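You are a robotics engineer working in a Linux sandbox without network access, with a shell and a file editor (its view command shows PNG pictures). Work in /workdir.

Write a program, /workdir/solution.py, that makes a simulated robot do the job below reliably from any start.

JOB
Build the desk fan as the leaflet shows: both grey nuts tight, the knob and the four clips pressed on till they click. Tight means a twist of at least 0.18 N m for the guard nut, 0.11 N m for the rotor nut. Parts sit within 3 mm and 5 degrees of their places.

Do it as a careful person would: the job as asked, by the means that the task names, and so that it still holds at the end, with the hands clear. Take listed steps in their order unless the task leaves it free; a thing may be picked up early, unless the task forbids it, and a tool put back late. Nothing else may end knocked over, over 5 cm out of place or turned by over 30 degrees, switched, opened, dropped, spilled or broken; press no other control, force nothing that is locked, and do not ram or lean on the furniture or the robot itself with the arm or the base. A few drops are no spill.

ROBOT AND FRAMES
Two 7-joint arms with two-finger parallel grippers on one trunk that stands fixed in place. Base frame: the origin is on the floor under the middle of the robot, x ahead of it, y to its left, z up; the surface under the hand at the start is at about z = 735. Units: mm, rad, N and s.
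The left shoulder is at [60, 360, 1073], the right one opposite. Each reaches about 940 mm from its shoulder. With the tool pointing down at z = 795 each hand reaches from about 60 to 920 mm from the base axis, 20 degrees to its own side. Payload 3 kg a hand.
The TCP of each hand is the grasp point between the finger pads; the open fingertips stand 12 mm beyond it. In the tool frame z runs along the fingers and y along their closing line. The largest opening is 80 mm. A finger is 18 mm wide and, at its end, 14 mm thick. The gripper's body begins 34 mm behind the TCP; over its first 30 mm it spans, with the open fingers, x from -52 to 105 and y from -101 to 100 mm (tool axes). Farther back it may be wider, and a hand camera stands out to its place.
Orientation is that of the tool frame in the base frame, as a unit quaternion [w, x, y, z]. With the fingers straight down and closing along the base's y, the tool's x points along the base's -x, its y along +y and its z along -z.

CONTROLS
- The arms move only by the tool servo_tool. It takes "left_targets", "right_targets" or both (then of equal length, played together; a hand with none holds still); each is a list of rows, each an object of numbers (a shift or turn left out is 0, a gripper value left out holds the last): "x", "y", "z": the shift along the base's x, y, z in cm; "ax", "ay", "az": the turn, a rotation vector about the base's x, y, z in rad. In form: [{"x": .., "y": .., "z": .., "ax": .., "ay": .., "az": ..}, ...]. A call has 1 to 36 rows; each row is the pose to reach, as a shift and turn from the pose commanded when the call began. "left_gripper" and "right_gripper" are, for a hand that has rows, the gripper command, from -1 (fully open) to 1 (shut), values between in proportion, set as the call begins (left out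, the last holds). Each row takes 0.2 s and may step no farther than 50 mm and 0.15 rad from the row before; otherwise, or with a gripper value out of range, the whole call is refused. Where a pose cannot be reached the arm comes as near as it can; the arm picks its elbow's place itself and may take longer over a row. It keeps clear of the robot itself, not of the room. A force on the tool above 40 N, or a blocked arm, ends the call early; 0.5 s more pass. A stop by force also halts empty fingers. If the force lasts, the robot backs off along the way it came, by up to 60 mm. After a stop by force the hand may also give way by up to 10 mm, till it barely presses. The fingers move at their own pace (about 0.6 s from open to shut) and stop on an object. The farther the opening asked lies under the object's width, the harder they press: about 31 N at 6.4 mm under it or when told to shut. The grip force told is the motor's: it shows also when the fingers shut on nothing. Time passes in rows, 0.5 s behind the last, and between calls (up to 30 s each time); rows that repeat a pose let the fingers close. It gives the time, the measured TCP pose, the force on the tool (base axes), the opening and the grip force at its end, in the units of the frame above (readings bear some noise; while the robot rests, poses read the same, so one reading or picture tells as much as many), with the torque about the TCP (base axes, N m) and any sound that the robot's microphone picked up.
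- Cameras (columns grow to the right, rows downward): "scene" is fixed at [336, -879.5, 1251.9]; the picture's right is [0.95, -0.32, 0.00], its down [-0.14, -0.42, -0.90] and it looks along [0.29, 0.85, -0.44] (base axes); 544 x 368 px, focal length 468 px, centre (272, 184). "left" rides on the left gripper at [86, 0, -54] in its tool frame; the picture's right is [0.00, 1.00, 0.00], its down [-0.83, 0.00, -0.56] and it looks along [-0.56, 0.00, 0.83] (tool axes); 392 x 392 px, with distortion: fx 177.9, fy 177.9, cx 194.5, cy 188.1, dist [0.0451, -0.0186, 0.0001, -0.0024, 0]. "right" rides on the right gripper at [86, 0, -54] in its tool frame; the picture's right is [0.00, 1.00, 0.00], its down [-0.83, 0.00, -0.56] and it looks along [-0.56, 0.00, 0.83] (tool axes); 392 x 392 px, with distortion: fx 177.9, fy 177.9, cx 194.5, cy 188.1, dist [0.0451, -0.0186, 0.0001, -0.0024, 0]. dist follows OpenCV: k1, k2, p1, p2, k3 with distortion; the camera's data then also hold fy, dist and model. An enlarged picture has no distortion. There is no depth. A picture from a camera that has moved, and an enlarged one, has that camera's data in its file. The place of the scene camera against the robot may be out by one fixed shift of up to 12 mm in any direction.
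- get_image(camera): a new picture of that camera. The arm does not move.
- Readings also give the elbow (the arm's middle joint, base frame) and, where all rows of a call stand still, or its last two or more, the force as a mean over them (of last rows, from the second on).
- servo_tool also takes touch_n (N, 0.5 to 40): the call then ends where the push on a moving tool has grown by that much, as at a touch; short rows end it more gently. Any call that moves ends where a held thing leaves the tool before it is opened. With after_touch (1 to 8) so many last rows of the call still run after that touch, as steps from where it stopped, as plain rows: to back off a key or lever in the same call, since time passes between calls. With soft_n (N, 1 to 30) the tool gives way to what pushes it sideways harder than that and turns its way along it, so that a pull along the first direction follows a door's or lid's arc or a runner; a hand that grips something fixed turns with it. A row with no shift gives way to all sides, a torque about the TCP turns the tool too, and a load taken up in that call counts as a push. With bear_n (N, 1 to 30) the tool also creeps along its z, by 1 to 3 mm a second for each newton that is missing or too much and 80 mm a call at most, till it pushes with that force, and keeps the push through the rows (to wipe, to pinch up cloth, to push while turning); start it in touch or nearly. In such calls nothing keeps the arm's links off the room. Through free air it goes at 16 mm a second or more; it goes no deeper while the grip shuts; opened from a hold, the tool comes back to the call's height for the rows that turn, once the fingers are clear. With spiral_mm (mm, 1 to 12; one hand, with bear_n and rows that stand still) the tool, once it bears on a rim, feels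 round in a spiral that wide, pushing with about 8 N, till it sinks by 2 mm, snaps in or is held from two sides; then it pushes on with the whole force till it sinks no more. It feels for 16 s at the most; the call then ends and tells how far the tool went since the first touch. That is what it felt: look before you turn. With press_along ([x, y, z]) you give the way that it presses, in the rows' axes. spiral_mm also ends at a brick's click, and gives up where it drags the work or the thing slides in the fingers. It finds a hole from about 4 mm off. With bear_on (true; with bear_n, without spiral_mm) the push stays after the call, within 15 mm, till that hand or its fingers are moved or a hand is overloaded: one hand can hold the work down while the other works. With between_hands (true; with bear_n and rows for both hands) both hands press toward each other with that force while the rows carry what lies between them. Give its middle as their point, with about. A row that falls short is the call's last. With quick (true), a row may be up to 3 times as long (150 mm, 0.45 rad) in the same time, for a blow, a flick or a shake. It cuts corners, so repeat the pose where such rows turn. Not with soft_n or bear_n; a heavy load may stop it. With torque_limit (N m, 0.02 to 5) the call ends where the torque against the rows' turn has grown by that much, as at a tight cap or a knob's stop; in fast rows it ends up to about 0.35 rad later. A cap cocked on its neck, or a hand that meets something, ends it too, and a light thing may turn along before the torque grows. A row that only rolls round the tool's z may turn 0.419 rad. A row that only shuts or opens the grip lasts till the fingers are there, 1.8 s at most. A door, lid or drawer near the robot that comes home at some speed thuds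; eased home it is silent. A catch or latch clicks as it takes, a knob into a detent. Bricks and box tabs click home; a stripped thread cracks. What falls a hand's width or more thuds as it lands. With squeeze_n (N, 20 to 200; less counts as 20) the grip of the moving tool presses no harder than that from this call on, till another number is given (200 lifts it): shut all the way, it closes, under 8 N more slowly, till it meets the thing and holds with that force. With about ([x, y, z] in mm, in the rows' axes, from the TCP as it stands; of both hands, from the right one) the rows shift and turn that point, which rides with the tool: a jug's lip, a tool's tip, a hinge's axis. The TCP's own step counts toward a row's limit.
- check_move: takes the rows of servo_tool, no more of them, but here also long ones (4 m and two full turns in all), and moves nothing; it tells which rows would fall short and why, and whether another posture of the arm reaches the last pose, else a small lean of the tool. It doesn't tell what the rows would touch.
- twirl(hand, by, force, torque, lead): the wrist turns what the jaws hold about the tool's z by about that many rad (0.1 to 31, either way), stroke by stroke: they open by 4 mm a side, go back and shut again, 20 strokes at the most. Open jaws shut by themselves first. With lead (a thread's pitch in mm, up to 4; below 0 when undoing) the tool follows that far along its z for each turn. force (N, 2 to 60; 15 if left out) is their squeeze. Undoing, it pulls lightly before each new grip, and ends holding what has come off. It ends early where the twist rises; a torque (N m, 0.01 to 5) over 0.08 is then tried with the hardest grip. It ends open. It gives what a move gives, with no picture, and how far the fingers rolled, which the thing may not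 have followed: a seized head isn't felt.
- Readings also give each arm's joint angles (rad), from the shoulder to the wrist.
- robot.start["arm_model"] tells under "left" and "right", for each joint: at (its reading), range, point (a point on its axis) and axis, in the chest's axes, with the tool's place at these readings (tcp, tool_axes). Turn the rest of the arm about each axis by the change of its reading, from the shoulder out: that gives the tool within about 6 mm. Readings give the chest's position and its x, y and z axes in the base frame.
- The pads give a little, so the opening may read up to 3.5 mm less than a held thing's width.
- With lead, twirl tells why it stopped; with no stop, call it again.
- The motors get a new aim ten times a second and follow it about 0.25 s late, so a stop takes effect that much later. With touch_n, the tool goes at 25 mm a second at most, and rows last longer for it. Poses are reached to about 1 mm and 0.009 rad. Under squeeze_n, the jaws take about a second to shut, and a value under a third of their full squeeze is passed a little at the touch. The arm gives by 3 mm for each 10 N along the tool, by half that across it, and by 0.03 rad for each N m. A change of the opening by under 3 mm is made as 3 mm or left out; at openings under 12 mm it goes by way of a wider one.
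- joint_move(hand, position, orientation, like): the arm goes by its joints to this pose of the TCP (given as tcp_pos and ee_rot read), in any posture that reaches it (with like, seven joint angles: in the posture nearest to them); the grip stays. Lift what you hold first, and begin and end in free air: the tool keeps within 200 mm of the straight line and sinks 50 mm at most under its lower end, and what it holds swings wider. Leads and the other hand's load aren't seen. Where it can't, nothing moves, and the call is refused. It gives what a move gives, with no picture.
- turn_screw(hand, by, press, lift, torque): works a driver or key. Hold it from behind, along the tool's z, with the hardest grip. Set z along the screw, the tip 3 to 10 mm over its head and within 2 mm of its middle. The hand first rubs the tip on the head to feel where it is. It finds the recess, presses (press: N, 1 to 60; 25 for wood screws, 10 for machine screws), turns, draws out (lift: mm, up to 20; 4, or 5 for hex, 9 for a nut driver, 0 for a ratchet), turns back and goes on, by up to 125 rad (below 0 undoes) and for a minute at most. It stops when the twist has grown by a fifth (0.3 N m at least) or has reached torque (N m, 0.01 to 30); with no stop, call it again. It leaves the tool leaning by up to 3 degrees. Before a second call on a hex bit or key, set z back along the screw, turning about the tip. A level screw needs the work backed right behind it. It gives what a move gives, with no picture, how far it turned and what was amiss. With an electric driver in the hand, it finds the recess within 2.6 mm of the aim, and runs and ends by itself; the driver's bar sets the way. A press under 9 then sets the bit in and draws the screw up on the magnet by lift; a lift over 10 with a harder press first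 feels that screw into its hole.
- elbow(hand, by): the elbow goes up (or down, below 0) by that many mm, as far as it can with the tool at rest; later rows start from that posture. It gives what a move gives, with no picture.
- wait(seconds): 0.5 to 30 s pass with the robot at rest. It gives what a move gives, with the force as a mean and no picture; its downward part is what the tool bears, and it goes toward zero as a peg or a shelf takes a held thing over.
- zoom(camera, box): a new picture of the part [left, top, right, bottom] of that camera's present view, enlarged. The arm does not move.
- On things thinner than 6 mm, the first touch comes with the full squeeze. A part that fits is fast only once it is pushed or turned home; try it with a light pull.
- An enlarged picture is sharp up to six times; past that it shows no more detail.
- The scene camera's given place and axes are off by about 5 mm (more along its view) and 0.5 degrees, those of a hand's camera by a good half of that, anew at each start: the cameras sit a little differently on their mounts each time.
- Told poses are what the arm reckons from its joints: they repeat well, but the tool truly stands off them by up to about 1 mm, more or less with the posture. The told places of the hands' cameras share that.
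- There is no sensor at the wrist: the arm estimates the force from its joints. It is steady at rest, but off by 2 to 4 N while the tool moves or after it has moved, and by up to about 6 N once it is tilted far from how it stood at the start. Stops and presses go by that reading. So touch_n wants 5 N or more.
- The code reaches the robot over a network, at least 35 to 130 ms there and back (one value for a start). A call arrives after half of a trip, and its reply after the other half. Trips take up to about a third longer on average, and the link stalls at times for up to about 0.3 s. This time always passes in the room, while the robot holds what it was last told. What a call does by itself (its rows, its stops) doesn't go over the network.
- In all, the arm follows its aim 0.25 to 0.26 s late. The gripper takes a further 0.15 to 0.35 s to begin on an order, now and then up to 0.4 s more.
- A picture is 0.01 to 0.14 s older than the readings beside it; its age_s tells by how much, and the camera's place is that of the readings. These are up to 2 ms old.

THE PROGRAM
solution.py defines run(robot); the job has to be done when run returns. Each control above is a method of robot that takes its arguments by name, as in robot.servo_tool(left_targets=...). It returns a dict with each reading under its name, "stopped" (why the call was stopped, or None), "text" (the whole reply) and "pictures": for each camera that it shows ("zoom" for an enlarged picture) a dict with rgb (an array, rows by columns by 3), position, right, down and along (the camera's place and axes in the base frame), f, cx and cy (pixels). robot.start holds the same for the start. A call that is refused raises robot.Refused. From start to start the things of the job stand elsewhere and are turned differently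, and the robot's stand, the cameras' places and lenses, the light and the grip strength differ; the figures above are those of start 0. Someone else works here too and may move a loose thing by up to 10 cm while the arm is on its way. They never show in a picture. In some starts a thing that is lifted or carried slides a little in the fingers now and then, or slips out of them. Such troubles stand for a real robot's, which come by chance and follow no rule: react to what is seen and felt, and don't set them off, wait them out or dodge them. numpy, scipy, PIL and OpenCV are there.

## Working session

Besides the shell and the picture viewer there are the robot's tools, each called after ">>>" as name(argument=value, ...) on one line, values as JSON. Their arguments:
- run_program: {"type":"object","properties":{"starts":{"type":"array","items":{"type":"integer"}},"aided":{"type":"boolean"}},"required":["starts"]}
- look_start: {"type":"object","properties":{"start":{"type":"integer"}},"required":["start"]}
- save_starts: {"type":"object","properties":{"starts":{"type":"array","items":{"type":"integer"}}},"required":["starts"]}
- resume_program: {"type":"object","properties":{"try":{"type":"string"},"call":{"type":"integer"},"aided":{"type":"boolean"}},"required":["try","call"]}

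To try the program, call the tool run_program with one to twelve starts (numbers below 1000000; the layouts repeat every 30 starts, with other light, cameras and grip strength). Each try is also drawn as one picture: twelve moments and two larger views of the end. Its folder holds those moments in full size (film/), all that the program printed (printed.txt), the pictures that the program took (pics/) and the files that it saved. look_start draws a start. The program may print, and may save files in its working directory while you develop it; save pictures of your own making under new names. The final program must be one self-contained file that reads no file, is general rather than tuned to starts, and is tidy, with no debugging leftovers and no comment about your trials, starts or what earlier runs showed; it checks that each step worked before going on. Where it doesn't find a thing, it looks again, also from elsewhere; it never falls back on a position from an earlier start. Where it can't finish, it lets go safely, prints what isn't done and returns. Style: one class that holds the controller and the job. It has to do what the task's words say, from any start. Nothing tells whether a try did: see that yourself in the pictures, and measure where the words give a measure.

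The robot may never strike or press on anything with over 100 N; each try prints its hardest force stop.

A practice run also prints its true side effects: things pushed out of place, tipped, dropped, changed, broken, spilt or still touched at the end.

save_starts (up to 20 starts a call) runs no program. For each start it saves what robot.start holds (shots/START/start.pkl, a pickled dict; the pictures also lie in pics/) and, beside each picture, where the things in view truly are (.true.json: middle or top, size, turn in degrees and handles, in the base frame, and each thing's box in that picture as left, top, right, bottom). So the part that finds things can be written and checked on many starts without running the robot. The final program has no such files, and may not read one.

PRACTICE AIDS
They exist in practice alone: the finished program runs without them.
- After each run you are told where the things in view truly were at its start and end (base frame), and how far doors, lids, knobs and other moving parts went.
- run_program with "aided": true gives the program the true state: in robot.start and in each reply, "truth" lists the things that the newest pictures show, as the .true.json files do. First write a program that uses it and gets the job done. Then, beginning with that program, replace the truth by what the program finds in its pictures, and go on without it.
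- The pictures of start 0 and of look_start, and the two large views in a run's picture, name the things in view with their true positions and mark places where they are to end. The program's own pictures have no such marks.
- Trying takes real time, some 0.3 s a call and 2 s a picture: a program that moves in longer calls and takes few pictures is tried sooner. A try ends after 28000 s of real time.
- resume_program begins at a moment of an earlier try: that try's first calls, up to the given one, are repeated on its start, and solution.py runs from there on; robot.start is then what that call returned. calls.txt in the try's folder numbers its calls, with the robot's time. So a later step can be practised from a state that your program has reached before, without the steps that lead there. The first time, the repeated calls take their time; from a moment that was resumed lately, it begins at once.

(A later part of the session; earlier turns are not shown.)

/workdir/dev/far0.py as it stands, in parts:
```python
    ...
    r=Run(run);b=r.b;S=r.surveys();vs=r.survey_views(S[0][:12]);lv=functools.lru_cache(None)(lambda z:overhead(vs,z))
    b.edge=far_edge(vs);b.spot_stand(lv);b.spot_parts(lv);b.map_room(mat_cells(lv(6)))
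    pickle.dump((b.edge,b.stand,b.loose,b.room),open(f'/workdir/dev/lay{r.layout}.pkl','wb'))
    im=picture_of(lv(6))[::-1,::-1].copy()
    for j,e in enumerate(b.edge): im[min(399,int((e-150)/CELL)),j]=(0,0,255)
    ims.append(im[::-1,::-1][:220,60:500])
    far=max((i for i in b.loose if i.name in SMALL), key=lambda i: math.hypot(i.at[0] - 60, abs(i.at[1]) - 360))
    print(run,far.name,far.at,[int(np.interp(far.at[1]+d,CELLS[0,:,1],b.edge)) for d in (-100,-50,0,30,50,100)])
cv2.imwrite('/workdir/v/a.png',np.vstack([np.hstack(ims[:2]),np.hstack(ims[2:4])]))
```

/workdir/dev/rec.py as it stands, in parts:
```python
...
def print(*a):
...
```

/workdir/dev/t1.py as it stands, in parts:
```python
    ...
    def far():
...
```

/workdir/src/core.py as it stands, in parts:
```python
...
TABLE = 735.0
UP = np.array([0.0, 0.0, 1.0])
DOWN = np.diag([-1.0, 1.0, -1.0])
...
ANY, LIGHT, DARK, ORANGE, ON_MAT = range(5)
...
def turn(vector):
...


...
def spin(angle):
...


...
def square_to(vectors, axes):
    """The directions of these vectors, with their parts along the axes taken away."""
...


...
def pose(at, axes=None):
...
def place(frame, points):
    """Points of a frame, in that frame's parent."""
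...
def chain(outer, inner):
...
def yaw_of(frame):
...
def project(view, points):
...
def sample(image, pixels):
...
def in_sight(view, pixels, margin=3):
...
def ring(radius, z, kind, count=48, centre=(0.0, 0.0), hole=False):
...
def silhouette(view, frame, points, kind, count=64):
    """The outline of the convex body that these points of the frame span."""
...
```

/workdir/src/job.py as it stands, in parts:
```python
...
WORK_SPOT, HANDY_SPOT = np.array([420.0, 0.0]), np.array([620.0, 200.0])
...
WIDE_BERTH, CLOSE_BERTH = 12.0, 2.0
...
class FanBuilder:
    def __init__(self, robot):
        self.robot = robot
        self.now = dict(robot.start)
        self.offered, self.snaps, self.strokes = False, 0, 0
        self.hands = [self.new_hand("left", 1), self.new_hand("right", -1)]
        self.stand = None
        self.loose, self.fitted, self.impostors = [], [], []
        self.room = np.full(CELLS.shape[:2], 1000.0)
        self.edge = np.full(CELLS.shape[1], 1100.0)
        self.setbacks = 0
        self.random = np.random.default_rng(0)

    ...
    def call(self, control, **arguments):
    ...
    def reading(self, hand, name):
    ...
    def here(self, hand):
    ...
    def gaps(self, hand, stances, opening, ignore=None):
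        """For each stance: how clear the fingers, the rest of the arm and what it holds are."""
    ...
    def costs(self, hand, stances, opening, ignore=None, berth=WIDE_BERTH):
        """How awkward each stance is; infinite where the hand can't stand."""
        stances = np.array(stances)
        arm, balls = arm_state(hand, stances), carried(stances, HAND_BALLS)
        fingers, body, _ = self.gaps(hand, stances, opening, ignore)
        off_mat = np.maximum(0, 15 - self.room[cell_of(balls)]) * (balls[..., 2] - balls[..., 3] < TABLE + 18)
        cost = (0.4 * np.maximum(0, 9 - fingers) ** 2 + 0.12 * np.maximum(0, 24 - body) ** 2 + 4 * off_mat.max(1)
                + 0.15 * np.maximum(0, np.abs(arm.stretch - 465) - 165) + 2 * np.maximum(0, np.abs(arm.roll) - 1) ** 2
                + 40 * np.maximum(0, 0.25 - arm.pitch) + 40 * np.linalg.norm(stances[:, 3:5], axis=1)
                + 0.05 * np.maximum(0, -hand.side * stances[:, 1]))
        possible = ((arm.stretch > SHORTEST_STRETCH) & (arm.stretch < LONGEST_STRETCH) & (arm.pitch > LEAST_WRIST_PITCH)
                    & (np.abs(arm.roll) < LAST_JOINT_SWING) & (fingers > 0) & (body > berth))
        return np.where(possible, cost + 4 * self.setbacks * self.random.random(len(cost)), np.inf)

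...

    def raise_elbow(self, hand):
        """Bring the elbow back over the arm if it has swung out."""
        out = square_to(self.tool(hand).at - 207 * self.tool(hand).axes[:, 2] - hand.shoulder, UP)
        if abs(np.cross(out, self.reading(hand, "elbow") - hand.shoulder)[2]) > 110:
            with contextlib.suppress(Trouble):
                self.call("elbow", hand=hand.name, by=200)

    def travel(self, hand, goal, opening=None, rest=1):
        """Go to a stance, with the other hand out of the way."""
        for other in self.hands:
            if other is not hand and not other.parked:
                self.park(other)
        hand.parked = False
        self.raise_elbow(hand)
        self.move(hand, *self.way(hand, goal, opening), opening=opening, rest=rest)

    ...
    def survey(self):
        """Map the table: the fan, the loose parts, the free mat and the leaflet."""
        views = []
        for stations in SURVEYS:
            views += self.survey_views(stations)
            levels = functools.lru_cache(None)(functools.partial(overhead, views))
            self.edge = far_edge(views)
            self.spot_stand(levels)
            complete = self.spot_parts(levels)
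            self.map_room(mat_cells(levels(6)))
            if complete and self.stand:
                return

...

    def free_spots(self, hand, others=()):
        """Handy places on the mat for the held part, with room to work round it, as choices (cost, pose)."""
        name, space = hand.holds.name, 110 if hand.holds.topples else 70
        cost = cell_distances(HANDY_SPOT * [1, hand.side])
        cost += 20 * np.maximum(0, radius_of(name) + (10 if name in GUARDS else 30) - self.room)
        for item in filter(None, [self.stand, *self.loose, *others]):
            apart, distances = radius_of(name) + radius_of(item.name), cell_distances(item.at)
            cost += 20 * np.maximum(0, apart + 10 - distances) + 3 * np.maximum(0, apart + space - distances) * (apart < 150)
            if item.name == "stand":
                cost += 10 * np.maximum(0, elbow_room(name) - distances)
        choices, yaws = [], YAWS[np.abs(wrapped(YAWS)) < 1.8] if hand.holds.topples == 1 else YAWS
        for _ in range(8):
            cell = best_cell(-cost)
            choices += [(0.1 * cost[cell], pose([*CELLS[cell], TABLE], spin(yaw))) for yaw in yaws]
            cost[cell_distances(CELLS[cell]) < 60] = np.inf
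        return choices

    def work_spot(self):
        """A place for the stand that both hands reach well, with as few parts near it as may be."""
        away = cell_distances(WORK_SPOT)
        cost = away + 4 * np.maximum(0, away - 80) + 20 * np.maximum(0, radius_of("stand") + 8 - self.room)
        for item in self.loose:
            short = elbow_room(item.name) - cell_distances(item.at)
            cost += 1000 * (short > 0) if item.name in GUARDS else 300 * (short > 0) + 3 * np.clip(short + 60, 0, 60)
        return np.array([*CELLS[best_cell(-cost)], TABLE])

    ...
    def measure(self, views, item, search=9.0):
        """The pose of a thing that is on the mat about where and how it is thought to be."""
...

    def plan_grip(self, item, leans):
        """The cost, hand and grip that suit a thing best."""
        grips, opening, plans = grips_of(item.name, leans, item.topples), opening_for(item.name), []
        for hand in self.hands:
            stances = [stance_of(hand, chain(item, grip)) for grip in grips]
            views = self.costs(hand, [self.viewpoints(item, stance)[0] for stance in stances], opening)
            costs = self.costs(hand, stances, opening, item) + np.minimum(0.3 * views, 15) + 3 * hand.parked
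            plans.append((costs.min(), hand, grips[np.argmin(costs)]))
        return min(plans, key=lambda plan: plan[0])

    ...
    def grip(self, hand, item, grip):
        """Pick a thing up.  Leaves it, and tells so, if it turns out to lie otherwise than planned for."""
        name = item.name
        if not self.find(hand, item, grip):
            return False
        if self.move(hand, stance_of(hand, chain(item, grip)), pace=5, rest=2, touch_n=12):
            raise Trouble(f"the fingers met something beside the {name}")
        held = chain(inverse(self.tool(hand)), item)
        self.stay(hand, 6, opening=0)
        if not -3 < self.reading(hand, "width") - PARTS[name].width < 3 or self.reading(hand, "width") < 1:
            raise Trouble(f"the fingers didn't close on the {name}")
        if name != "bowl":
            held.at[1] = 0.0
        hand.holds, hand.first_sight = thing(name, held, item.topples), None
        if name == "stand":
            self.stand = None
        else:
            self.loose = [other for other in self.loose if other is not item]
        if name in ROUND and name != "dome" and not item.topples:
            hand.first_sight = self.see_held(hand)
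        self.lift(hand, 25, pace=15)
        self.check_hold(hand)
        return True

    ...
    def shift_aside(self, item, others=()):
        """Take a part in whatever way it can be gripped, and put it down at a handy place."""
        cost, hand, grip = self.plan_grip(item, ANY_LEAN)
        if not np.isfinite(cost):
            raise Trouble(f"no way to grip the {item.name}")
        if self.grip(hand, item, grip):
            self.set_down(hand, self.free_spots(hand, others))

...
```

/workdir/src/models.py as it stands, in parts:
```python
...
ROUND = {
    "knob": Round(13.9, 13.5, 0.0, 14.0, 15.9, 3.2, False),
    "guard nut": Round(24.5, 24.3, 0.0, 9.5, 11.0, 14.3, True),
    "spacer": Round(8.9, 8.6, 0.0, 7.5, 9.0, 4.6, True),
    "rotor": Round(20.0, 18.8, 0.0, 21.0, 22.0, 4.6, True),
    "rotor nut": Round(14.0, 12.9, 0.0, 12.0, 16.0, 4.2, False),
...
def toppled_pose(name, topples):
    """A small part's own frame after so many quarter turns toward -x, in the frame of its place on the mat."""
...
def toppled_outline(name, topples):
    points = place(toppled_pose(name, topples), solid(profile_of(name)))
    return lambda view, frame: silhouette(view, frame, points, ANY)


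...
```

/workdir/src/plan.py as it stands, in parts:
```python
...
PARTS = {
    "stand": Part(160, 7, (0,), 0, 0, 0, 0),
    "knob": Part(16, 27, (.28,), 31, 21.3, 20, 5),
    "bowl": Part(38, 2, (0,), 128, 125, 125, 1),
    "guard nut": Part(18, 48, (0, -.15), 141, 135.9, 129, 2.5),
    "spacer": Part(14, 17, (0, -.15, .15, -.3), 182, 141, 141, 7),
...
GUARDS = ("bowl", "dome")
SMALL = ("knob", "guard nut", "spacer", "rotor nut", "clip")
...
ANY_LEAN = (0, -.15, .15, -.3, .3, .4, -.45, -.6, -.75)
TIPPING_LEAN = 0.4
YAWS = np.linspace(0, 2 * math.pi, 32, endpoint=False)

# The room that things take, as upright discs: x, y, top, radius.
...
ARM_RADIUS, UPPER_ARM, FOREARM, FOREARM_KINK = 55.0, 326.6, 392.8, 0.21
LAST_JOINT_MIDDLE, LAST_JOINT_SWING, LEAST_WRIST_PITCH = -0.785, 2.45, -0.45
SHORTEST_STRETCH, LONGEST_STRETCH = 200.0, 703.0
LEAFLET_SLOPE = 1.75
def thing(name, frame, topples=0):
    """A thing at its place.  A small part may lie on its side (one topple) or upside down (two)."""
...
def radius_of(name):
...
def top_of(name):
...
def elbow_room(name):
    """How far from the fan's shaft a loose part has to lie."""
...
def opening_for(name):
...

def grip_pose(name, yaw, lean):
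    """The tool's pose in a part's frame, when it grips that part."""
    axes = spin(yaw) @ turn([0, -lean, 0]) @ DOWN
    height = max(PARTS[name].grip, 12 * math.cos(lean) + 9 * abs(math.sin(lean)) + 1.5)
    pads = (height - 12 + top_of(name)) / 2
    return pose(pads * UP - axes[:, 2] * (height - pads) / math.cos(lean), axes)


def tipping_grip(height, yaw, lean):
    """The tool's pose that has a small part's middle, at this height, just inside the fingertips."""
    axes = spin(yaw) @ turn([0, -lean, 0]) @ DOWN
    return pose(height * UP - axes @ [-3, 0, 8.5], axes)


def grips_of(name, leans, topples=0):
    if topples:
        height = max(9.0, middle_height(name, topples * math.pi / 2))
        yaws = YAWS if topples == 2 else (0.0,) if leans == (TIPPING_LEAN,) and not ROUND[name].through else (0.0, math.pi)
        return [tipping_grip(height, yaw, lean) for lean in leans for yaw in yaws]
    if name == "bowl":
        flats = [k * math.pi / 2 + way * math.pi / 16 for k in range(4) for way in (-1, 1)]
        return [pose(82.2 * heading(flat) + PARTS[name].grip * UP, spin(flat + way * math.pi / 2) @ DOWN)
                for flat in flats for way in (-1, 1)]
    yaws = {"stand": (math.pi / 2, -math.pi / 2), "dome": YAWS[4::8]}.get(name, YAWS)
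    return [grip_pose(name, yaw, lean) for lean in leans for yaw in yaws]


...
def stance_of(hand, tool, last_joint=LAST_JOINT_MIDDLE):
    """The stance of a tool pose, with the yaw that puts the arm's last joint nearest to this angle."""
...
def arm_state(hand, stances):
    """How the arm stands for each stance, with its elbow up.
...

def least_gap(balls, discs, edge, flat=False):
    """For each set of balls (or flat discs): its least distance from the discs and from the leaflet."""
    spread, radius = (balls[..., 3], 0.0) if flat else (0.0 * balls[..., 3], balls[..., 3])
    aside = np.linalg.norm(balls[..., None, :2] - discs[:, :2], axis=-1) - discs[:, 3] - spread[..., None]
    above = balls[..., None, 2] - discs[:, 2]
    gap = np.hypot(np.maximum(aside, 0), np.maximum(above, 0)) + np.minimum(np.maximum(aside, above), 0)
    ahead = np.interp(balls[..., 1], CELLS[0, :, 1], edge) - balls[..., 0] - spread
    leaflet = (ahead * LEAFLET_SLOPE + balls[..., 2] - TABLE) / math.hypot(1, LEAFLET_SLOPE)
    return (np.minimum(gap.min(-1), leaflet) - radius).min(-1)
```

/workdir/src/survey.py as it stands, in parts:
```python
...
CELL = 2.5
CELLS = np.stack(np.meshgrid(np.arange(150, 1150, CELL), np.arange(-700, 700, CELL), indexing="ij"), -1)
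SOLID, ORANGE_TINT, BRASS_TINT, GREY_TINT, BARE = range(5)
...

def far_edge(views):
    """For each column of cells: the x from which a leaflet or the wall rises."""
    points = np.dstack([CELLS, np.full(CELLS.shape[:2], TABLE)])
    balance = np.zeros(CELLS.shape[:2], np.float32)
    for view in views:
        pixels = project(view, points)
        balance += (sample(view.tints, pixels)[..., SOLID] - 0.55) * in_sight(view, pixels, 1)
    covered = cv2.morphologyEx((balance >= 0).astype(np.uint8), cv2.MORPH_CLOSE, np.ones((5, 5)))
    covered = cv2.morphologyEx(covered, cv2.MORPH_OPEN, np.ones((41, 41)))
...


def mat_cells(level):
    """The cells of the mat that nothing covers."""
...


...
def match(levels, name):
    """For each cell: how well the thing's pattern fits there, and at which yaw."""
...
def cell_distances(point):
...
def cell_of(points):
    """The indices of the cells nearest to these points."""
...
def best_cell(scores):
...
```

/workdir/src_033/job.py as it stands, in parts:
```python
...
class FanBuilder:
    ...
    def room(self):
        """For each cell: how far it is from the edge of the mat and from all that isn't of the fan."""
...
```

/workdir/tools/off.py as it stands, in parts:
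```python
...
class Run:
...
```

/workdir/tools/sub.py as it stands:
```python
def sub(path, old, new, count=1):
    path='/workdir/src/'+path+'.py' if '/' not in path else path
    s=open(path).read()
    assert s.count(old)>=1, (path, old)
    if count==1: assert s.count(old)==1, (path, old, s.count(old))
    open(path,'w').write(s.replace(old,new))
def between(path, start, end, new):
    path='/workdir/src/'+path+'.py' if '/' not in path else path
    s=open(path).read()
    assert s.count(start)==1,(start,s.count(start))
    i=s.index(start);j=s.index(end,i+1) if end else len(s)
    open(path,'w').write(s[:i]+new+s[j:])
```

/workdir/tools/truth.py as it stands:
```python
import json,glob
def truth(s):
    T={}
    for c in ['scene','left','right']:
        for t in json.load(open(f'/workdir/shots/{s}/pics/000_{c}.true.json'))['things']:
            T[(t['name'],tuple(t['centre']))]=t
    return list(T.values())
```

View /workdir/v/a.png

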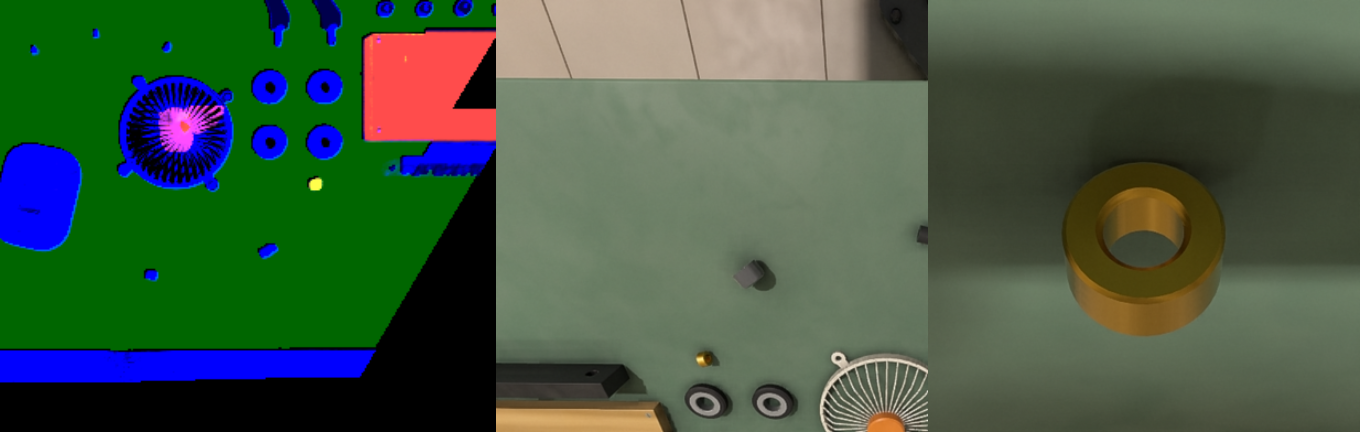

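```bash
cd /workdir && python - <<'E'
exec(open('tools/sub.py').read())
between('survey','def far_edge(','def mat_cells','''def leaflet_distances(views):
    """For each cell: how far it is from where a leaflet or the wall rises."""
    points = np.dstack([CELLS, np.full(CELLS.shape[:2], TABLE)])
    balance = np.zeros(CELLS.shape[:2], np.float32)
    for view in views:
        pixels = project(view, points)
        balance += (sample(view.tints, pixels)[..., SOLID] - 0.55) * in_sight(view, pixels, 1)
    covered = cv2.morphologyEx((balance >= 0).astype(np.uint8), cv2.MORPH_CLOSE, np.ones((5, 5)))
    covered = cv2.morphologyEx(covered, cv2.MORPH_OPEN, np.ones((41, 41)))
    foot = CELLS[-1, 0, 0] - CELL * np.cumprod(covered[::-1], axis=0).sum(0)
    before = CELLS[..., 0] < np.where(foot > 700, foot, 1100.0)
    return CELL * cv2.distanceTransform(before.astype(np.uint8), cv2.DIST_L2, 5)


''')
between('plan','def least_gap(',None,'''def least_gap(balls, discs, leaflet, flat=False):
    """For each set of balls (or flat discs): its least distance from the discs and from the leaflet."""
    spread, radius = (balls[..., 3], 0.0) if flat else (0.0 * balls[..., 3], balls[..., 3])
    aside = np.linalg.norm(balls[..., None, :2] - discs[:, :2], axis=-1) - discs[:, 3] - spread[..., None]
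    above = balls[..., None, 2] - discs[:, 2]
    gap = np.hypot(np.maximum(aside, 0), np.maximum(above, 0)) + np.minimum(np.maximum(aside, above), 0)
    down_the_slope = balls[..., :2] - (balls[..., 2:3] - TABLE) * [1 / LEAFLET_SLOPE, 0]
    return (np.minimum(gap.min(-1), 0.9 * leaflet[cell_of(down_the_slope)] - spread) - radius).min(-1)
''')
sub('job','self.edge = np.full(CELLS.shape[1], 1100.0)','self.leaflet = np.full(CELLS.shape[:2], 1000.0)')
sub('job','self.edge = far_edge(views)','self.leaflet = leaflet_distances(views)')
sub('job','self.edge','self.leaflet',0)
sub('plan','LEAST_WRIST_PITCH = -0.785, 2.45, -0.45','LEAST_WRIST_PITCH = -0.785, 2.45, -0.25')
sub('job','40 * np.maximum(0, 0.25 - arm.pitch)','80 * np.maximum(0, 0.25 - arm.pitch)')
sub('job','''off_mat = np.maximum(0, 15 - self.room[cell_of(balls)]) * (balls[..., 2] - balls[..., 3] < TABLE + 18)''','''off_mat = np.maximum(0, 35 - self.room[cell_of(balls)]) * (balls[..., 2] - balls[..., 3] < TABLE + 20)''')
sub('job','4 * off_mat.max(1)','2 * off_mat.max(1)')
between('plan','def grip_pose(','def tipping_grip','''def grip_pose(name, yaw, lean, cant=0.0):
    """The tool's pose in a part's frame, when it grips that part.  With a cant, one finger stands higher than the other."""
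    axes = spin(yaw) @ turn([cant, -lean, 0]) @ DOWN
    dip = 12 * math.cos(lean) + 9 * abs(math.sin(lean)) + (opening_for(name) / 2 + 8) * abs(math.sin(cant))
    height = max(PARTS[name].grip, dip + 1.5)
    pads = (height - 12 + top_of(name)) / 2
    return pose(pads * UP + axes[:, 2] * (height - pads) / axes[2, 2], axes)


''')
sub('plan','''def grips_of(name, leans, topples=0):''','''def grips_of(name, leans, topples=0, cants=(0.0,)):''')
sub('plan','''return [grip_pose(name, yaw, lean) for lean in leans for yaw in yaws]''','''return [grip_pose(name, yaw, lean, cant) for cant in cants for lean in leans for yaw in yaws]''')
sub('plan','''TIPPING_LEAN = 0.4
''','''TIPPING_LEAN = 0.4
CANTS = {"clip": (-.3, -.15, .15, .3), "knob": (-.15, .15), "rotor nut": (-.15, .15), "spacer": (-.12, .12)}
''')
sub('job','''    def plan_grip(self, item, leans):
        """The cost, hand and grip that suit a thing best."""
        grips, opening, plans = grips_of(item.name, leans, item.topples), opening_for(item.name), []''','''    def plan_grip(self, item, leans, cants=(0.0,), berth=WIDE_BERTH):
        """The cost, hand and grip that suit a thing best."""
        grips, opening, plans = grips_of(item.name, leans, item.topples, cants), opening_for(item.name), []''')
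sub('job','''self.costs(hand, stances, opening, item) + np.minimum''','''self.costs(hand, stances, opening, item, berth) + np.minimum''')
sub('job','''        cost, hand, grip = self.plan_grip(item, ANY_LEAN)
        if not np.isfinite(cost):
            raise''','''        cost, hand, grip = self.plan_grip(item, ANY_LEAN)
        if not np.isfinite(cost):
            cost, hand, grip = self.plan_grip(item, ANY_LEAN, (0.0, *CANTS.get(item.name, ())), 5.0)
        if not np.isfinite(cost):
            raise''')
sub('job','''        if name != "bowl":
            held.at[1] = 0.0
''','''        if name != "bowl":  # the pads square the thing up and centre it
            held = chain(pose([0, 0, 0], turn([math.atan(held.axes[1, 2] / held.axes[2, 2]), 0, 0])), held)
            held.at[1] = 0.0
''')
between('job','    def free_spots(','    def work_spot','''    def free_spots(self, hand, others=()):
        """Handy places on the mat for the held part, with room to work round it, as choices (cost, pose)."""
        name, topples = hand.holds.name, hand.holds.topples
        space = 120 if topples else 10 if name in GUARDS else 50
        cost = cell_distances(HANDY_SPOT * [1, hand.side]) + 4 * np.maximum(0, radius_of(name) + space - self.room)
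        cost += 20 * np.maximum(0, radius_of(name) + min(space, 30) - self.room)
        for item in filter(None, [self.stand, *self.loose, *others]):
            apart, distances = radius_of(name) + radius_of(item.name), cell_distances(item.at)
            cost += 20 * np.maximum(0, apart + 10 - distances) + 3 * np.maximum(0, apart + space + 10 - distances)
            if item.name == "stand":
                cost += 10 * np.maximum(0, elbow_room(name) - distances)
        frames, costs = [], []
        for _ in range(8):
            cell = best_cell(-cost)
            frames += [pose([*CELLS[cell], TABLE], spin(yaw)) for yaw in YAWS]
            costs += [0.1 * cost[cell]] * len(YAWS)
            cost[cell_distances(CELLS[cell]) < 60] = np.inf
        if topples == 1:
            grip = grips_of(name, (TIPPING_LEAN,), 1)[0]
            costs += np.min([self.costs(other, [stance_of(other, chain(frame, grip)) for frame in frames], opening_for(name))
                             for other in self.hands], axis=0, initial=200)
        return list(zip(costs, frames))

''')
between('job','    def raise_elbow(','    def travel(','''    def raise_elbow(self, hand):
        """Bring the elbow back over the arm if it has swung out while the hand is upright and high."""
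        stance, elbow = self.here(hand), self.reading(hand, "elbow") - hand.shoulder
        swung = abs(np.cross(square_to(stance[:3] - hand.shoulder, UP), elbow)[2]) > 130
        if swung and stance[2] > TABLE + 150 and np.linalg.norm(stance[3:5]) < 0.05:
            with contextlib.suppress(Trouble):
                self.call("elbow", hand=hand.name, by=200)

''')
sub('models','''    return lambda view, frame: silhouette(view, frame, points, ANY)''','''    return lambda view, frame: silhouette(view, frame, points, ON_MAT if topples == 1 else ANY)''')
s=open('dev/far0.py').read().replace('b.edge=far_edge(vs)','b.leaflet=leaflet_distances(vs)').replace('b.edge,b.stand','b.leaflet,b.stand')
s=s[:s.index('    im=picture_of')]+'''    far=max((i for i in b.loose if i.name in SMALL), key=lambda i: math.hypot(i.at[0] - 60, abs(i.at[1]) - 360))
    b.stand=thing('stand',pose([420,0,TABLE]));b.loose=[far];b.fitted=[('bowl',0),('dome',0)]
    for a in ((PARTS['clip'].leans,),(ANY_LEAN,),(ANY_LEAN,(0,*CANTS['clip']),5)):
        t0=time.time();c,h,g=b.plan_grip(far,*a);st=stance_of(h,chain(far,g));print(run,far.at,round(c),h.name,st,np.array(b.gaps(h,st[None],33,far))[:2,0],arm_state(h,st[None]).stretch,round(time.time()-t0,1)) if np.isfinite(c) else print(run,'inf')
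'''
open('dev/far0.py','w').write(s)
E
python dev/far0.py 034_start7 034_start14 034_start18 034_start24 033_start16
cat > dev/ly0.py <<'E'
exec(open('/workdir/tools/off.py').read())
import re
for run in sys.argv[1:]:
    r=Run(run);z=[];out=[];pos={}
    for l in open(r.dir+'/trace.txt'):
        m=re.match(r'c(\d+) zoom \w+ find',l)
        if m: z.append(int(m.group(1)));fresh=True
        m=re.match(r'  fit\d+ measure<(\w+) +at \[([^\]]*)\] moved \[([^\]]*)\]',l)
        if m: who=m.group(1);at=np.array(m.group(2).split(),float)
        m=re.match(r'  SEEN ([a-z ]+) topples (\d) -> (\d) yaw (\S+) support (\S+)',l)
        if m and fresh:
            fresh=False;n=m.group(1);v=r.view(z[-1]);body=ROUND[n]
            def dark(f,zz):
                br=lambda rad:np.median(sample(v.log,project(v,place(f,ring(rad,zz,ANY)[None,:,:3]))).mean(-1))
                return br(.45*body.bore)-br(body.bore+2.5)
            if who=='measure_small':
                it=thing(n,pose([*at[:2],TABLE]));a=r.b.measure(v and [v],it,14);c=r.b.measure([v],thing(n,it,1),14)
                print(run[4:],z[-1],n,m.group(2),'up %.2f dark %.2f | side %.2f'%(a.support,dark(a,body.top),c.support),c.at[:2],'%.2f'%yaw_of(c))
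            elif m.group(3)=='1':
                it=thing(n,pose([*at[:2],TABLE],spin(float(m.group(4)))),1);c=r.b.measure([v],it,0)
                print('      close',z[-1],'%.2f'%c.support,'dark %.2f'%dark(chain(c,toppled_pose(n,1)),body.top))
E
python dev/ly0.py 034_start14 034_start24 034_start18 034_start7 | awk '!/knob 1 / || ++k<9' | awk '!/close/ || ++j<16'
```

```text
034_start7 inf
034_start7 inf
034_start7 inf
034_start14 inf
034_start14 [845.   22.5 735. ] 53 left [841.14  23.27 752.    -0.12  -0.59  -3.34] [30.75 24.74] [692.75] 0.3
034_start14 [845.   22.5 735. ] 49 left [841.34  22.96 754.88  -0.06  -0.47  -2.95] [33.   23.75] [702.86] 1.4
034_start18 inf
034_start18 [845. -50. 735.] 39 right [842.22 -50.   752.    -0.    -0.45   3.14] [33.   19.25] [698.81] 0.3
034_start18 [845. -50. 735.] 38 right [841.34 -49.54 754.88  -0.06  -0.47   3.34] [33.   23.75] [699.08] 1.8
034_start24 inf
034_start24 [850.  75. 735.] 39 left [846.07  75.   752.    -0.    -0.6   -3.14] [33. 35.] [682.78] 0.3
034_start24 [850.  75. 735.] 36 left [846.34  75.46 754.88  -0.06  -0.47  -2.95] [30.75 21.5 ] [687.73] 1.7
033_start16 inf
033_start16 [ 880. -235.  735.] 119 right [ 878.28 -236.72  752.      0.28   -0.28    0.79] [28.5  15.19] [698.32] 0.3
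033_start16 [ 880. -235.  735.] 44 right [ 876.38 -236.5   757.86    0.16   -0.39    1.18] [35.25 21.02] [682.05] 1.7
start14 38 rotor nut 2 up 0.99 dark -0.02 | side 0.38 [773.61  91.46] -1.00
start14 50 clip 2 up 0.99 dark 0.05 | side 0.67 [ 719.53 -184.67] 1.15
start14 65 spacer 2 up 0.80 dark -1.08 | side 0.53 [715.12  47.94] -1.37
start14 96 spacer 1 up 0.48 dark 0.25 | side 0.62 [406.49   7.66] -1.37
      close 98 0.56 dark -0.52
start14 124 rotor nut 1 up 0.42 dark 0.02 | side 0.55 [338.97 190.11] -0.79
      close 126 0.91 dark -0.63
start14 138 clip 1 up 0.61 dark 0.04 | side 0.70 [ 727.36 -377.85] -1.57
      close 140 0.92 dark -0.61
start14 174 rotor nut 0 up 0.21 dark -0.00 | side 0.31 [747.2  246.56] 0.77
start14 179 clip 2 up 0.48 dark -0.07 | side 0.22 [ 710.43 -333.04] 0.58
start24 40 clip 2 up 0.99 dark -0.05 | side 0.39 [538.99   0.08] -0.98
start24 51 knob 2 up 0.99 dark 0.19 | side 0.41 [751.95 126.23] 0.98
start24 62 knob 2 up 0.98 dark -0.01 | side 0.31 [373.09  98.9 ] -1.56
start24 74 spacer 2 up 0.80 dark -0.71 | side 0.59 [800.65 -87.66] -0.40
start24 85 spacer 2 up 0.88 dark -1.34 | side 0.59 [ 792.16 -314.99] -0.40
start24 117 spacer 1 up 0.53 dark 0.63 | side 0.52 [ 477.88 -409.76] -0.39
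      close 119 0.72 dark -0.47
start24 144 clip 1 up 0.77 dark -0.01 | side 0.67 [467.36   9.39] -1.56
      close 146 0.88 dark 0.33
start24 155 clip 1 up 0.79 dark -0.04 | side 0.81 [ 547.26 -427.64] -1.56
start24 158 knob 1 up 0.31 dark 0.03 | side 0.81 [365.85  99.8 ] -1.37
      close 160 0.95 dark -0.38
start24 192 clip 2 up 0.67 dark -0.03 | side 0.80 [ 547.18 -427.29] -1.57
start24 194 clip 1 up 0.71 dark 0.01 | side 0.84 [ 547.19 -427.65] -1.57
      close 196 0.62 dark -0.26
start24 205 clip 1 up 0.78 dark -0.08 | side 0.72 [ 545.54 -427.76] -1.55
start24 220 knob 0 up 0.84 dark -0.99 | side 0.53 [501.42  33.72] -1.56
start24 222 knob 2 up 0.89 dark -0.99 | side 0.50 [500.44  33.38] -1.39
start24 234 knob 1 up 0.40 dark 0.16 | side 0.92 [ 488.05 -410.93] -1.38
      close 236 1.00 dark -0.01
start18 49 rotor nut 2 up 0.96 dark -0.01 | side 0.41 [ 807.29 -251.94] -0.59
start18 60 clip 2 up 1.00 dark -0.00 | side 0.30 [ 438.11 -147.83] -1.38
start18 73 knob 2 up 1.00 dark -0.01 | side 0.42 [795.4  72.9] -0.38
start18 86 spacer 2 up 0.79 dark -0.99 | side 0.52 [771.41 -24.09] 0.79
start18 117 spacer 1 up 0.49 dark 0.01 | side 0.61 [ 533.46 -418.35] -1.36
      close 119 0.52 dark -0.39
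start18 124 rotor nut 1 up 0.41 dark 0.01 | side 0.70 [ 429.45 -342.74] 0.58
      close 126 0.84 dark -0.18
start18 138 clip 1 up 0.49 dark 0.09 | side 0.47 [ 392.11 -164.42] 1.36
start18 152 clip 1 up 0.53 dark 0.08 | side 0.48 [ 392.06 -164.39] 1.36
start7 37 rotor nut 2 up 0.90 dark 0.02 | side 0.23 [ 672.88 -303.41] -0.39
start7 48 clip 2 up 0.98 dark 0.07 | side 0.69 [ 681.92 -112.59] 1.03
start7 55 knob 2 up 0.97 dark 0.00 | side 0.30 [ 568.67 -116.37] -0.39
start7 66 spacer 2 up 0.89 dark -1.36 | side 0.50 [714.97 147.08] 0.20
start7 77 spacer 2 up 0.79 dark -0.82 | side 0.67 [767.2  128.34] 0.19
start7 108 spacer 1 up 0.37 dark 0.13 | side 0.53 [336.26 301.79] -1.01
      close 110 0.58 dark -0.33
start7 135 rotor nut 1 up 0.19 dark 0.15 | side 0.98 [419.58 -51.54] -1.39
start7 139 clip 2 up 0.17 dark -0.01 | side 0.00 [669.22 -95.13] -0.59
start7 143 knob 1 up 0.35 dark -0.02 | side 0.94 [347.77  67.94] -0.39
      close 145 0.97 dark -0.01
start7 154 knob 1 up 0.29 dark 0.09 | side 0.95 [ 469.23 -491.49] -1.37
      close 156 0.97 dark 0.12
start7 165 knob 1 up 0.29 dark 0.16 | side 0.94 [ 481.54 -488.23] -1.38
      close 167 0.94 dark 0.09
start7 196 rotor nut 1 up 0.20 dark 0.10 | side 0.98 [419.68 -51.75] -1.38
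start7 200 clip 2 up 0.11 dark -0.00 | side 0.00 [ 681.22 -117.13] -0.79
start7 204 knob 1 up 0.34 dark 0.13 | side 0.92 [ 472.84 -491.45] -1.38
      close 206 0.95 dark 0.12
start7 215 knob 1 up 0.28 dark 0.22 | side 0.94 [ 485.01 -493.41] -1.37
start7 226 knob 1 up 0.29 dark 0.19 | side 0.97 [ 484.91 -492.3 ] -1.37
```

```bash
cd /workdir && ls && wc -l src/*.py && cat mk.sh && cat src/core.py
```

```text
__pycache__
build.py
dev
mk.sh
pics
runs
shots
solution.py
src
src_033
src_old
start0
tools
v
  248 src/core.py
  129 src/ctl.py
  855 src/job.py
  186 src/models.py
  190 src/plan.py
  127 src/survey.py
 1735 total
#!/bin/sh
cd /workdir; python build.py src/core.py src/models.py src/survey.py src/plan.py src/job.py "$@"
import collections
import contextlib
import copy
import functools
import itertools
import math
from types import SimpleNamespace

import cv2
import numpy as np
from scipy.spatial.transform import Rotation

TABLE = 735.0
UP = np.array([0.0, 0.0, 1.0])
DOWN = np.diag([-1.0, 1.0, -1.0])
MOUNT_AT = np.array([86.0, 0.0, -54.0])
MOUNT_AXES = Rotation.from_euler("zy", [90.0, -34.22], degrees=True).as_matrix()

# Kinds of edge: weights on the change of log colour from the inside outwards.
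ANY, LIGHT, DARK, ORANGE, ON_MAT = range(5)
EDGE_WEIGHTS = np.array([[0, 0, 0], [-.5, -.1, -.4], [.33, .33, .33], [-.7, .3, .4], [-1.5, 2, -.5]])


def turn(vector):
    return Rotation.from_rotvec(vector).as_matrix()


def turn_of(matrix):
    return Rotation.from_matrix(matrix).as_rotvec()


def spin(angle):
    return turn([0.0, 0.0, angle])


def heading(angle):
    return np.array([math.cos(angle), math.sin(angle), 0.0])


def unit(vectors):
    return vectors / np.linalg.norm(vectors, axis=-1, keepdims=True)


def square_to(vectors, axes):
    """The directions of these vectors, with their parts along the axes taken away."""
    return unit(vectors - axes * np.sum(vectors * axes, axis=-1, keepdims=True))


def wrapped(angle):
    return (angle + math.pi) % (2 * math.pi) - math.pi


def pose(at, axes=None):
    return SimpleNamespace(at=np.array(at, float), axes=np.eye(3) if axes is None else axes)


def place(frame, points):
    """Points of a frame, in that frame's parent."""
    return frame.at + np.asarray(points, float) @ frame.axes.T


def within(frame, points):
    """Points of a frame's parent, in that frame."""
    return (np.asarray(points, float) - frame.at) @ frame.axes


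def chain(outer, inner):
    return pose(place(outer, inner.at), outer.axes @ inner.axes)


def inverse(frame):
    return pose(-frame.at @ frame.axes, frame.axes.T)


def yaw_of(frame):
    return math.atan2(frame.axes[1, 0], frame.axes[0, 0])


def tilt_of(frame):
    return math.acos(np.clip(frame.axes[2, 2], -1, 1))


def make_view(picture, camera):
    """A picture with its camera's pose, and its smoothed log colours."""
    smooth = cv2.GaussianBlur(picture["rgb"].astype(np.float32), (0, 0), 0.9)
    return SimpleNamespace(at=camera.at, axes=camera.axes, f=picture["f"], rgb=picture["rgb"],
                           centre=np.array([picture["cx"], picture["cy"]]) - 0.5,
                           log=np.log(smooth + 12.0))


def project(view, points):
    local = within(view, points)
    return view.centre + view.f * local[..., :2] / np.maximum(local[..., 2:], 1.0)


def sample(image, pixels):
    grid = pixels.reshape(pixels.shape[0], -1, 2).astype(np.float32)
    values = cv2.remap(image, grid, None, cv2.INTER_LINEAR, borderMode=cv2.BORDER_REPLICATE)
    return values.reshape(pixels.shape[:-1] + image.shape[2:])


def in_sight(view, pixels, margin=3):
    rows, columns = view.rgb.shape[:2]
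    return np.all((pixels > margin) & (pixels < np.array([columns, rows]) - 1 - margin), -1)


# An edge is an array of rows: point (3), tangent (3), kind.  Seen from the camera,
# the thing lies to the left of the tangent.
def line(start, end, kind, count=12):
    start, end = np.array(start, float), np.array(end, float)
    points = start + np.linspace(0, 1, count)[:, None] * (end - start)
    tangent = (end - start) / np.linalg.norm(end - start)
    return np.column_stack([points, np.tile(tangent, (count, 1)), np.full(count, kind)])


def ring(radius, z, kind, count=48, centre=(0.0, 0.0), hole=False):
    a = np.linspace(0, 2 * math.pi, count, endpoint=False)
    way = -1.0 if hole else 1.0
    return np.column_stack([centre[0] + radius * np.cos(a), centre[1] + radius * np.sin(a),
                            np.full(count, z), -way * np.sin(a), way * np.cos(a),
                            np.zeros(count), np.full(count, kind)])


def solid(profile, centre=(0.0, 0.0)):
    """Surface points of a round body, from its (radius, z) profile."""
    return np.vstack([ring(radius, z, ANY, 72, centre)[:, :3] for radius, z in profile])


def silhouette(view, frame, points, kind, count=64):
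    """The outline of the convex body that these points of the frame span."""
    pixels = project(view, place(frame, points))
    order = cv2.convexHull(pixels.astype(np.float32), clockwise=True, returnPoints=False)[:, 0]
    order = np.append(order, order[0])
    run = np.append(0, np.cumsum(np.linalg.norm(np.diff(pixels[order], axis=0), axis=1)))
    stops = (np.arange(count) + 0.5) * run[-1] / count

    def along(where):
        return np.column_stack([np.interp(where % run[-1], run, points[order, k]) for k in range(3)])

    tangents = along(stops + run[-1] / 300) - along(stops - run[-1] / 300)
    tangents /= np.linalg.norm(tangents, axis=1, keepdims=True) + 1e-9
    return np.column_stack([along(stops), tangents, np.full(count, kind)])


def edge_pixels(view, frame, edge):
    """Where an edge's points show, and its outward normals there."""
    pixels = project(view, place(frame, edge[:, :3]))
    step = project(view, place(frame, edge[:, :3] + 0.05 * edge[:, 3:6])) - pixels
    step /= np.linalg.norm(step, axis=1, keepdims=True) + 1e-9
    return pixels, np.column_stack([-step[:, 1], step[:, 0]])


def edge_strength(view, pixels, normals, kinds, reach):
    """The strength of each point's kind of edge, pixel by pixel along its normal."""
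    across = np.arange(-reach - 2, reach + 3)[None, :, None, None] * normals[:, None, None]
    sideways = np.arange(-2, 3)[None, None, :, None] * (normals[:, ::-1] * [1, -1])[:, None, None]
    colours = sample(view.log, pixels[:, None, None] + across + sideways).mean(2)
    change = colours[:, 2:] - colours[:, :-2]
    signed = np.einsum("nsc,nc->ns", change, EDGE_WEIGHTS[kinds])
    return np.where((kinds == ANY)[:, None], np.linalg.norm(change, axis=2) / 1.7, signed)


def find_edges(view, pixels, normals, kinds, reach):
    """How far along its normal each point's edge lies, and whether there is one."""
    strength = edge_strength(view, pixels, normals, kinds, reach)
    middle, before, after = strength[:, 1:-1], strength[:, :-2], strength[:, 2:]
    offsets = np.arange(-reach, reach + 1)
    peaks = np.where((middle >= before) & (middle > after), np.minimum(middle, 0.25 + 0.2 * middle), 0)
    best = np.argmax(peaks * (1 - 0.5 * (offsets / reach) ** 2), axis=1)
    rows = np.arange(len(best))
    a, b, c = before[rows, best], middle[rows, best], after[rows, best]
    found = peaks[rows, best] > 0.025
    return offsets[best] + np.where(found, 0.5 * (a - c) / np.minimum(a - 2 * b + c, -1e-6), 0), found


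def nudged(frame, step):
    return pose(frame.at + step[:3], turn(step[3:]) @ frame.axes)


def fit_pose(views, outline, guess, freedom, reaches=(4.0, 2.5, 1.5, 1.0, 0.7, 0.7)):
    """Lay a model's edges on those of the pictures.

    outline(view, frame) gives the edges that the view should show, freedom how far the
    three shifts and three turns may stray from the guess, and reaches how far (mm) each
    round searches.  The result also holds its support: the share of the edges found.
    """
    freedom = np.array(freedom, float) + 1e-5
    total = np.zeros(6)
    frame, support = guess, 0.0
    for reach_mm in reaches:
        slopes, misses, scales, hits = [], [], [], []
        for view in views:
            edge = outline(view, frame)
            pixels, normals = edge_pixels(view, frame, edge)
            seen = in_sight(view, pixels)
            if seen.sum() < 4:
                continue
            edge, pixels, normals = edge[seen], pixels[seen], normals[seen]
            per_mm = view.f / np.median(within(view, place(frame, edge[:, :3]))[:, 2])
            reach = max(3, int(round(reach_mm * per_mm)))
            miss, found = find_edges(view, pixels, normals, edge[:, 6].astype(int), reach)
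            moved = [project(view, place(nudged(frame, nudge), edge[:, :3])) for nudge in 1e-3 * np.eye(6)]
            slopes.append(np.column_stack([np.sum((m - pixels) * normals, 1) * 1e3 for m in moved])[found])
            misses.append(miss[found])
            scales.append(np.tile([max(1.0, reach / 4), max(1.5, 0.4 * per_mm)], (found.sum(), 1)))
            hits.append(len(found))
        if not hits or sum(map(len, misses)) < 8:
            support = 0.0
            break
        slope, miss, scale = np.vstack(slopes), np.concatenate(misses), np.vstack(scales)
        step = np.zeros(6)
        for widen in (4.0, 2.0, 1.4, 1.0, 1.0, 1.0):
            weight = 0.15 / (1 + ((miss - slope @ step) / (widen * scale[:, 0])) ** 2) ** 2
            step = np.linalg.solve(slope.T @ (slope * weight[:, None]) + np.diag(freedom ** -2),
                                   slope.T @ (weight * miss) - total * freedom ** -2)
        total += step
        frame = nudged(guess, total)
        support = np.sum(np.abs(miss - slope @ step) < scale[:, 1]) / sum(hits)
    return SimpleNamespace(at=frame.at, axes=frame.axes, support=float(support))


def shift_scores(view, frame, edge, shifts, slack):
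    """How well an edge lies on the picture under each of these shifts, give or take slack mm."""
    points = place(frame, edge[:, :3])
    normals = edge_pixels(view, frame, edge)[1]
    gap = max(1.5, slack * view.f / np.median(within(view, points)[:, 2]))
    smooth = cv2.GaussianBlur(view.log, (0, 0), gap / 2)
    pixels = project(view, points[None] + shifts[:, None])
    change = sample(smooth, pixels + gap * normals) - sample(smooth, pixels - gap * normals)
    kinds = edge[:, 6].astype(int)
    strength = np.where(kinds == ANY, np.linalg.norm(change, axis=2) / 1.7,
                        np.einsum("snc,nc->sn", change, EDGE_WEIGHTS[kinds]))
    return np.mean(np.tanh(strength / 0.3) * in_sight(view, pixels), axis=1)


def lattice(extents, step):
    """Shifts that fill a box of these half sizes."""
    ranges = [step * np.arange(-int(extent / step), int(extent / step) + 1) for extent in extents]
    return np.stack(np.meshgrid(*ranges, indexing="ij"), -1).reshape(-1, 3)


def search_pose(views, outline, guess, shifts, slack, yaws=(0.0,)):
    """The guess, moved by the shift and the yaw under which its edges fit best."""
    frames = [pose(guess.at, spin(yaw) @ guess.axes) for yaw in yaws]
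    scores = np.array([sum(shift_scores(view, frame, outline(view, frame), shifts, slack) for view in views)
                       for frame in frames])
    turn_index, shift_index = np.unravel_index(np.argmax(scores), scores.shape)
    return pose(guess.at + shifts[shift_index], frames[turn_index].axes)
```

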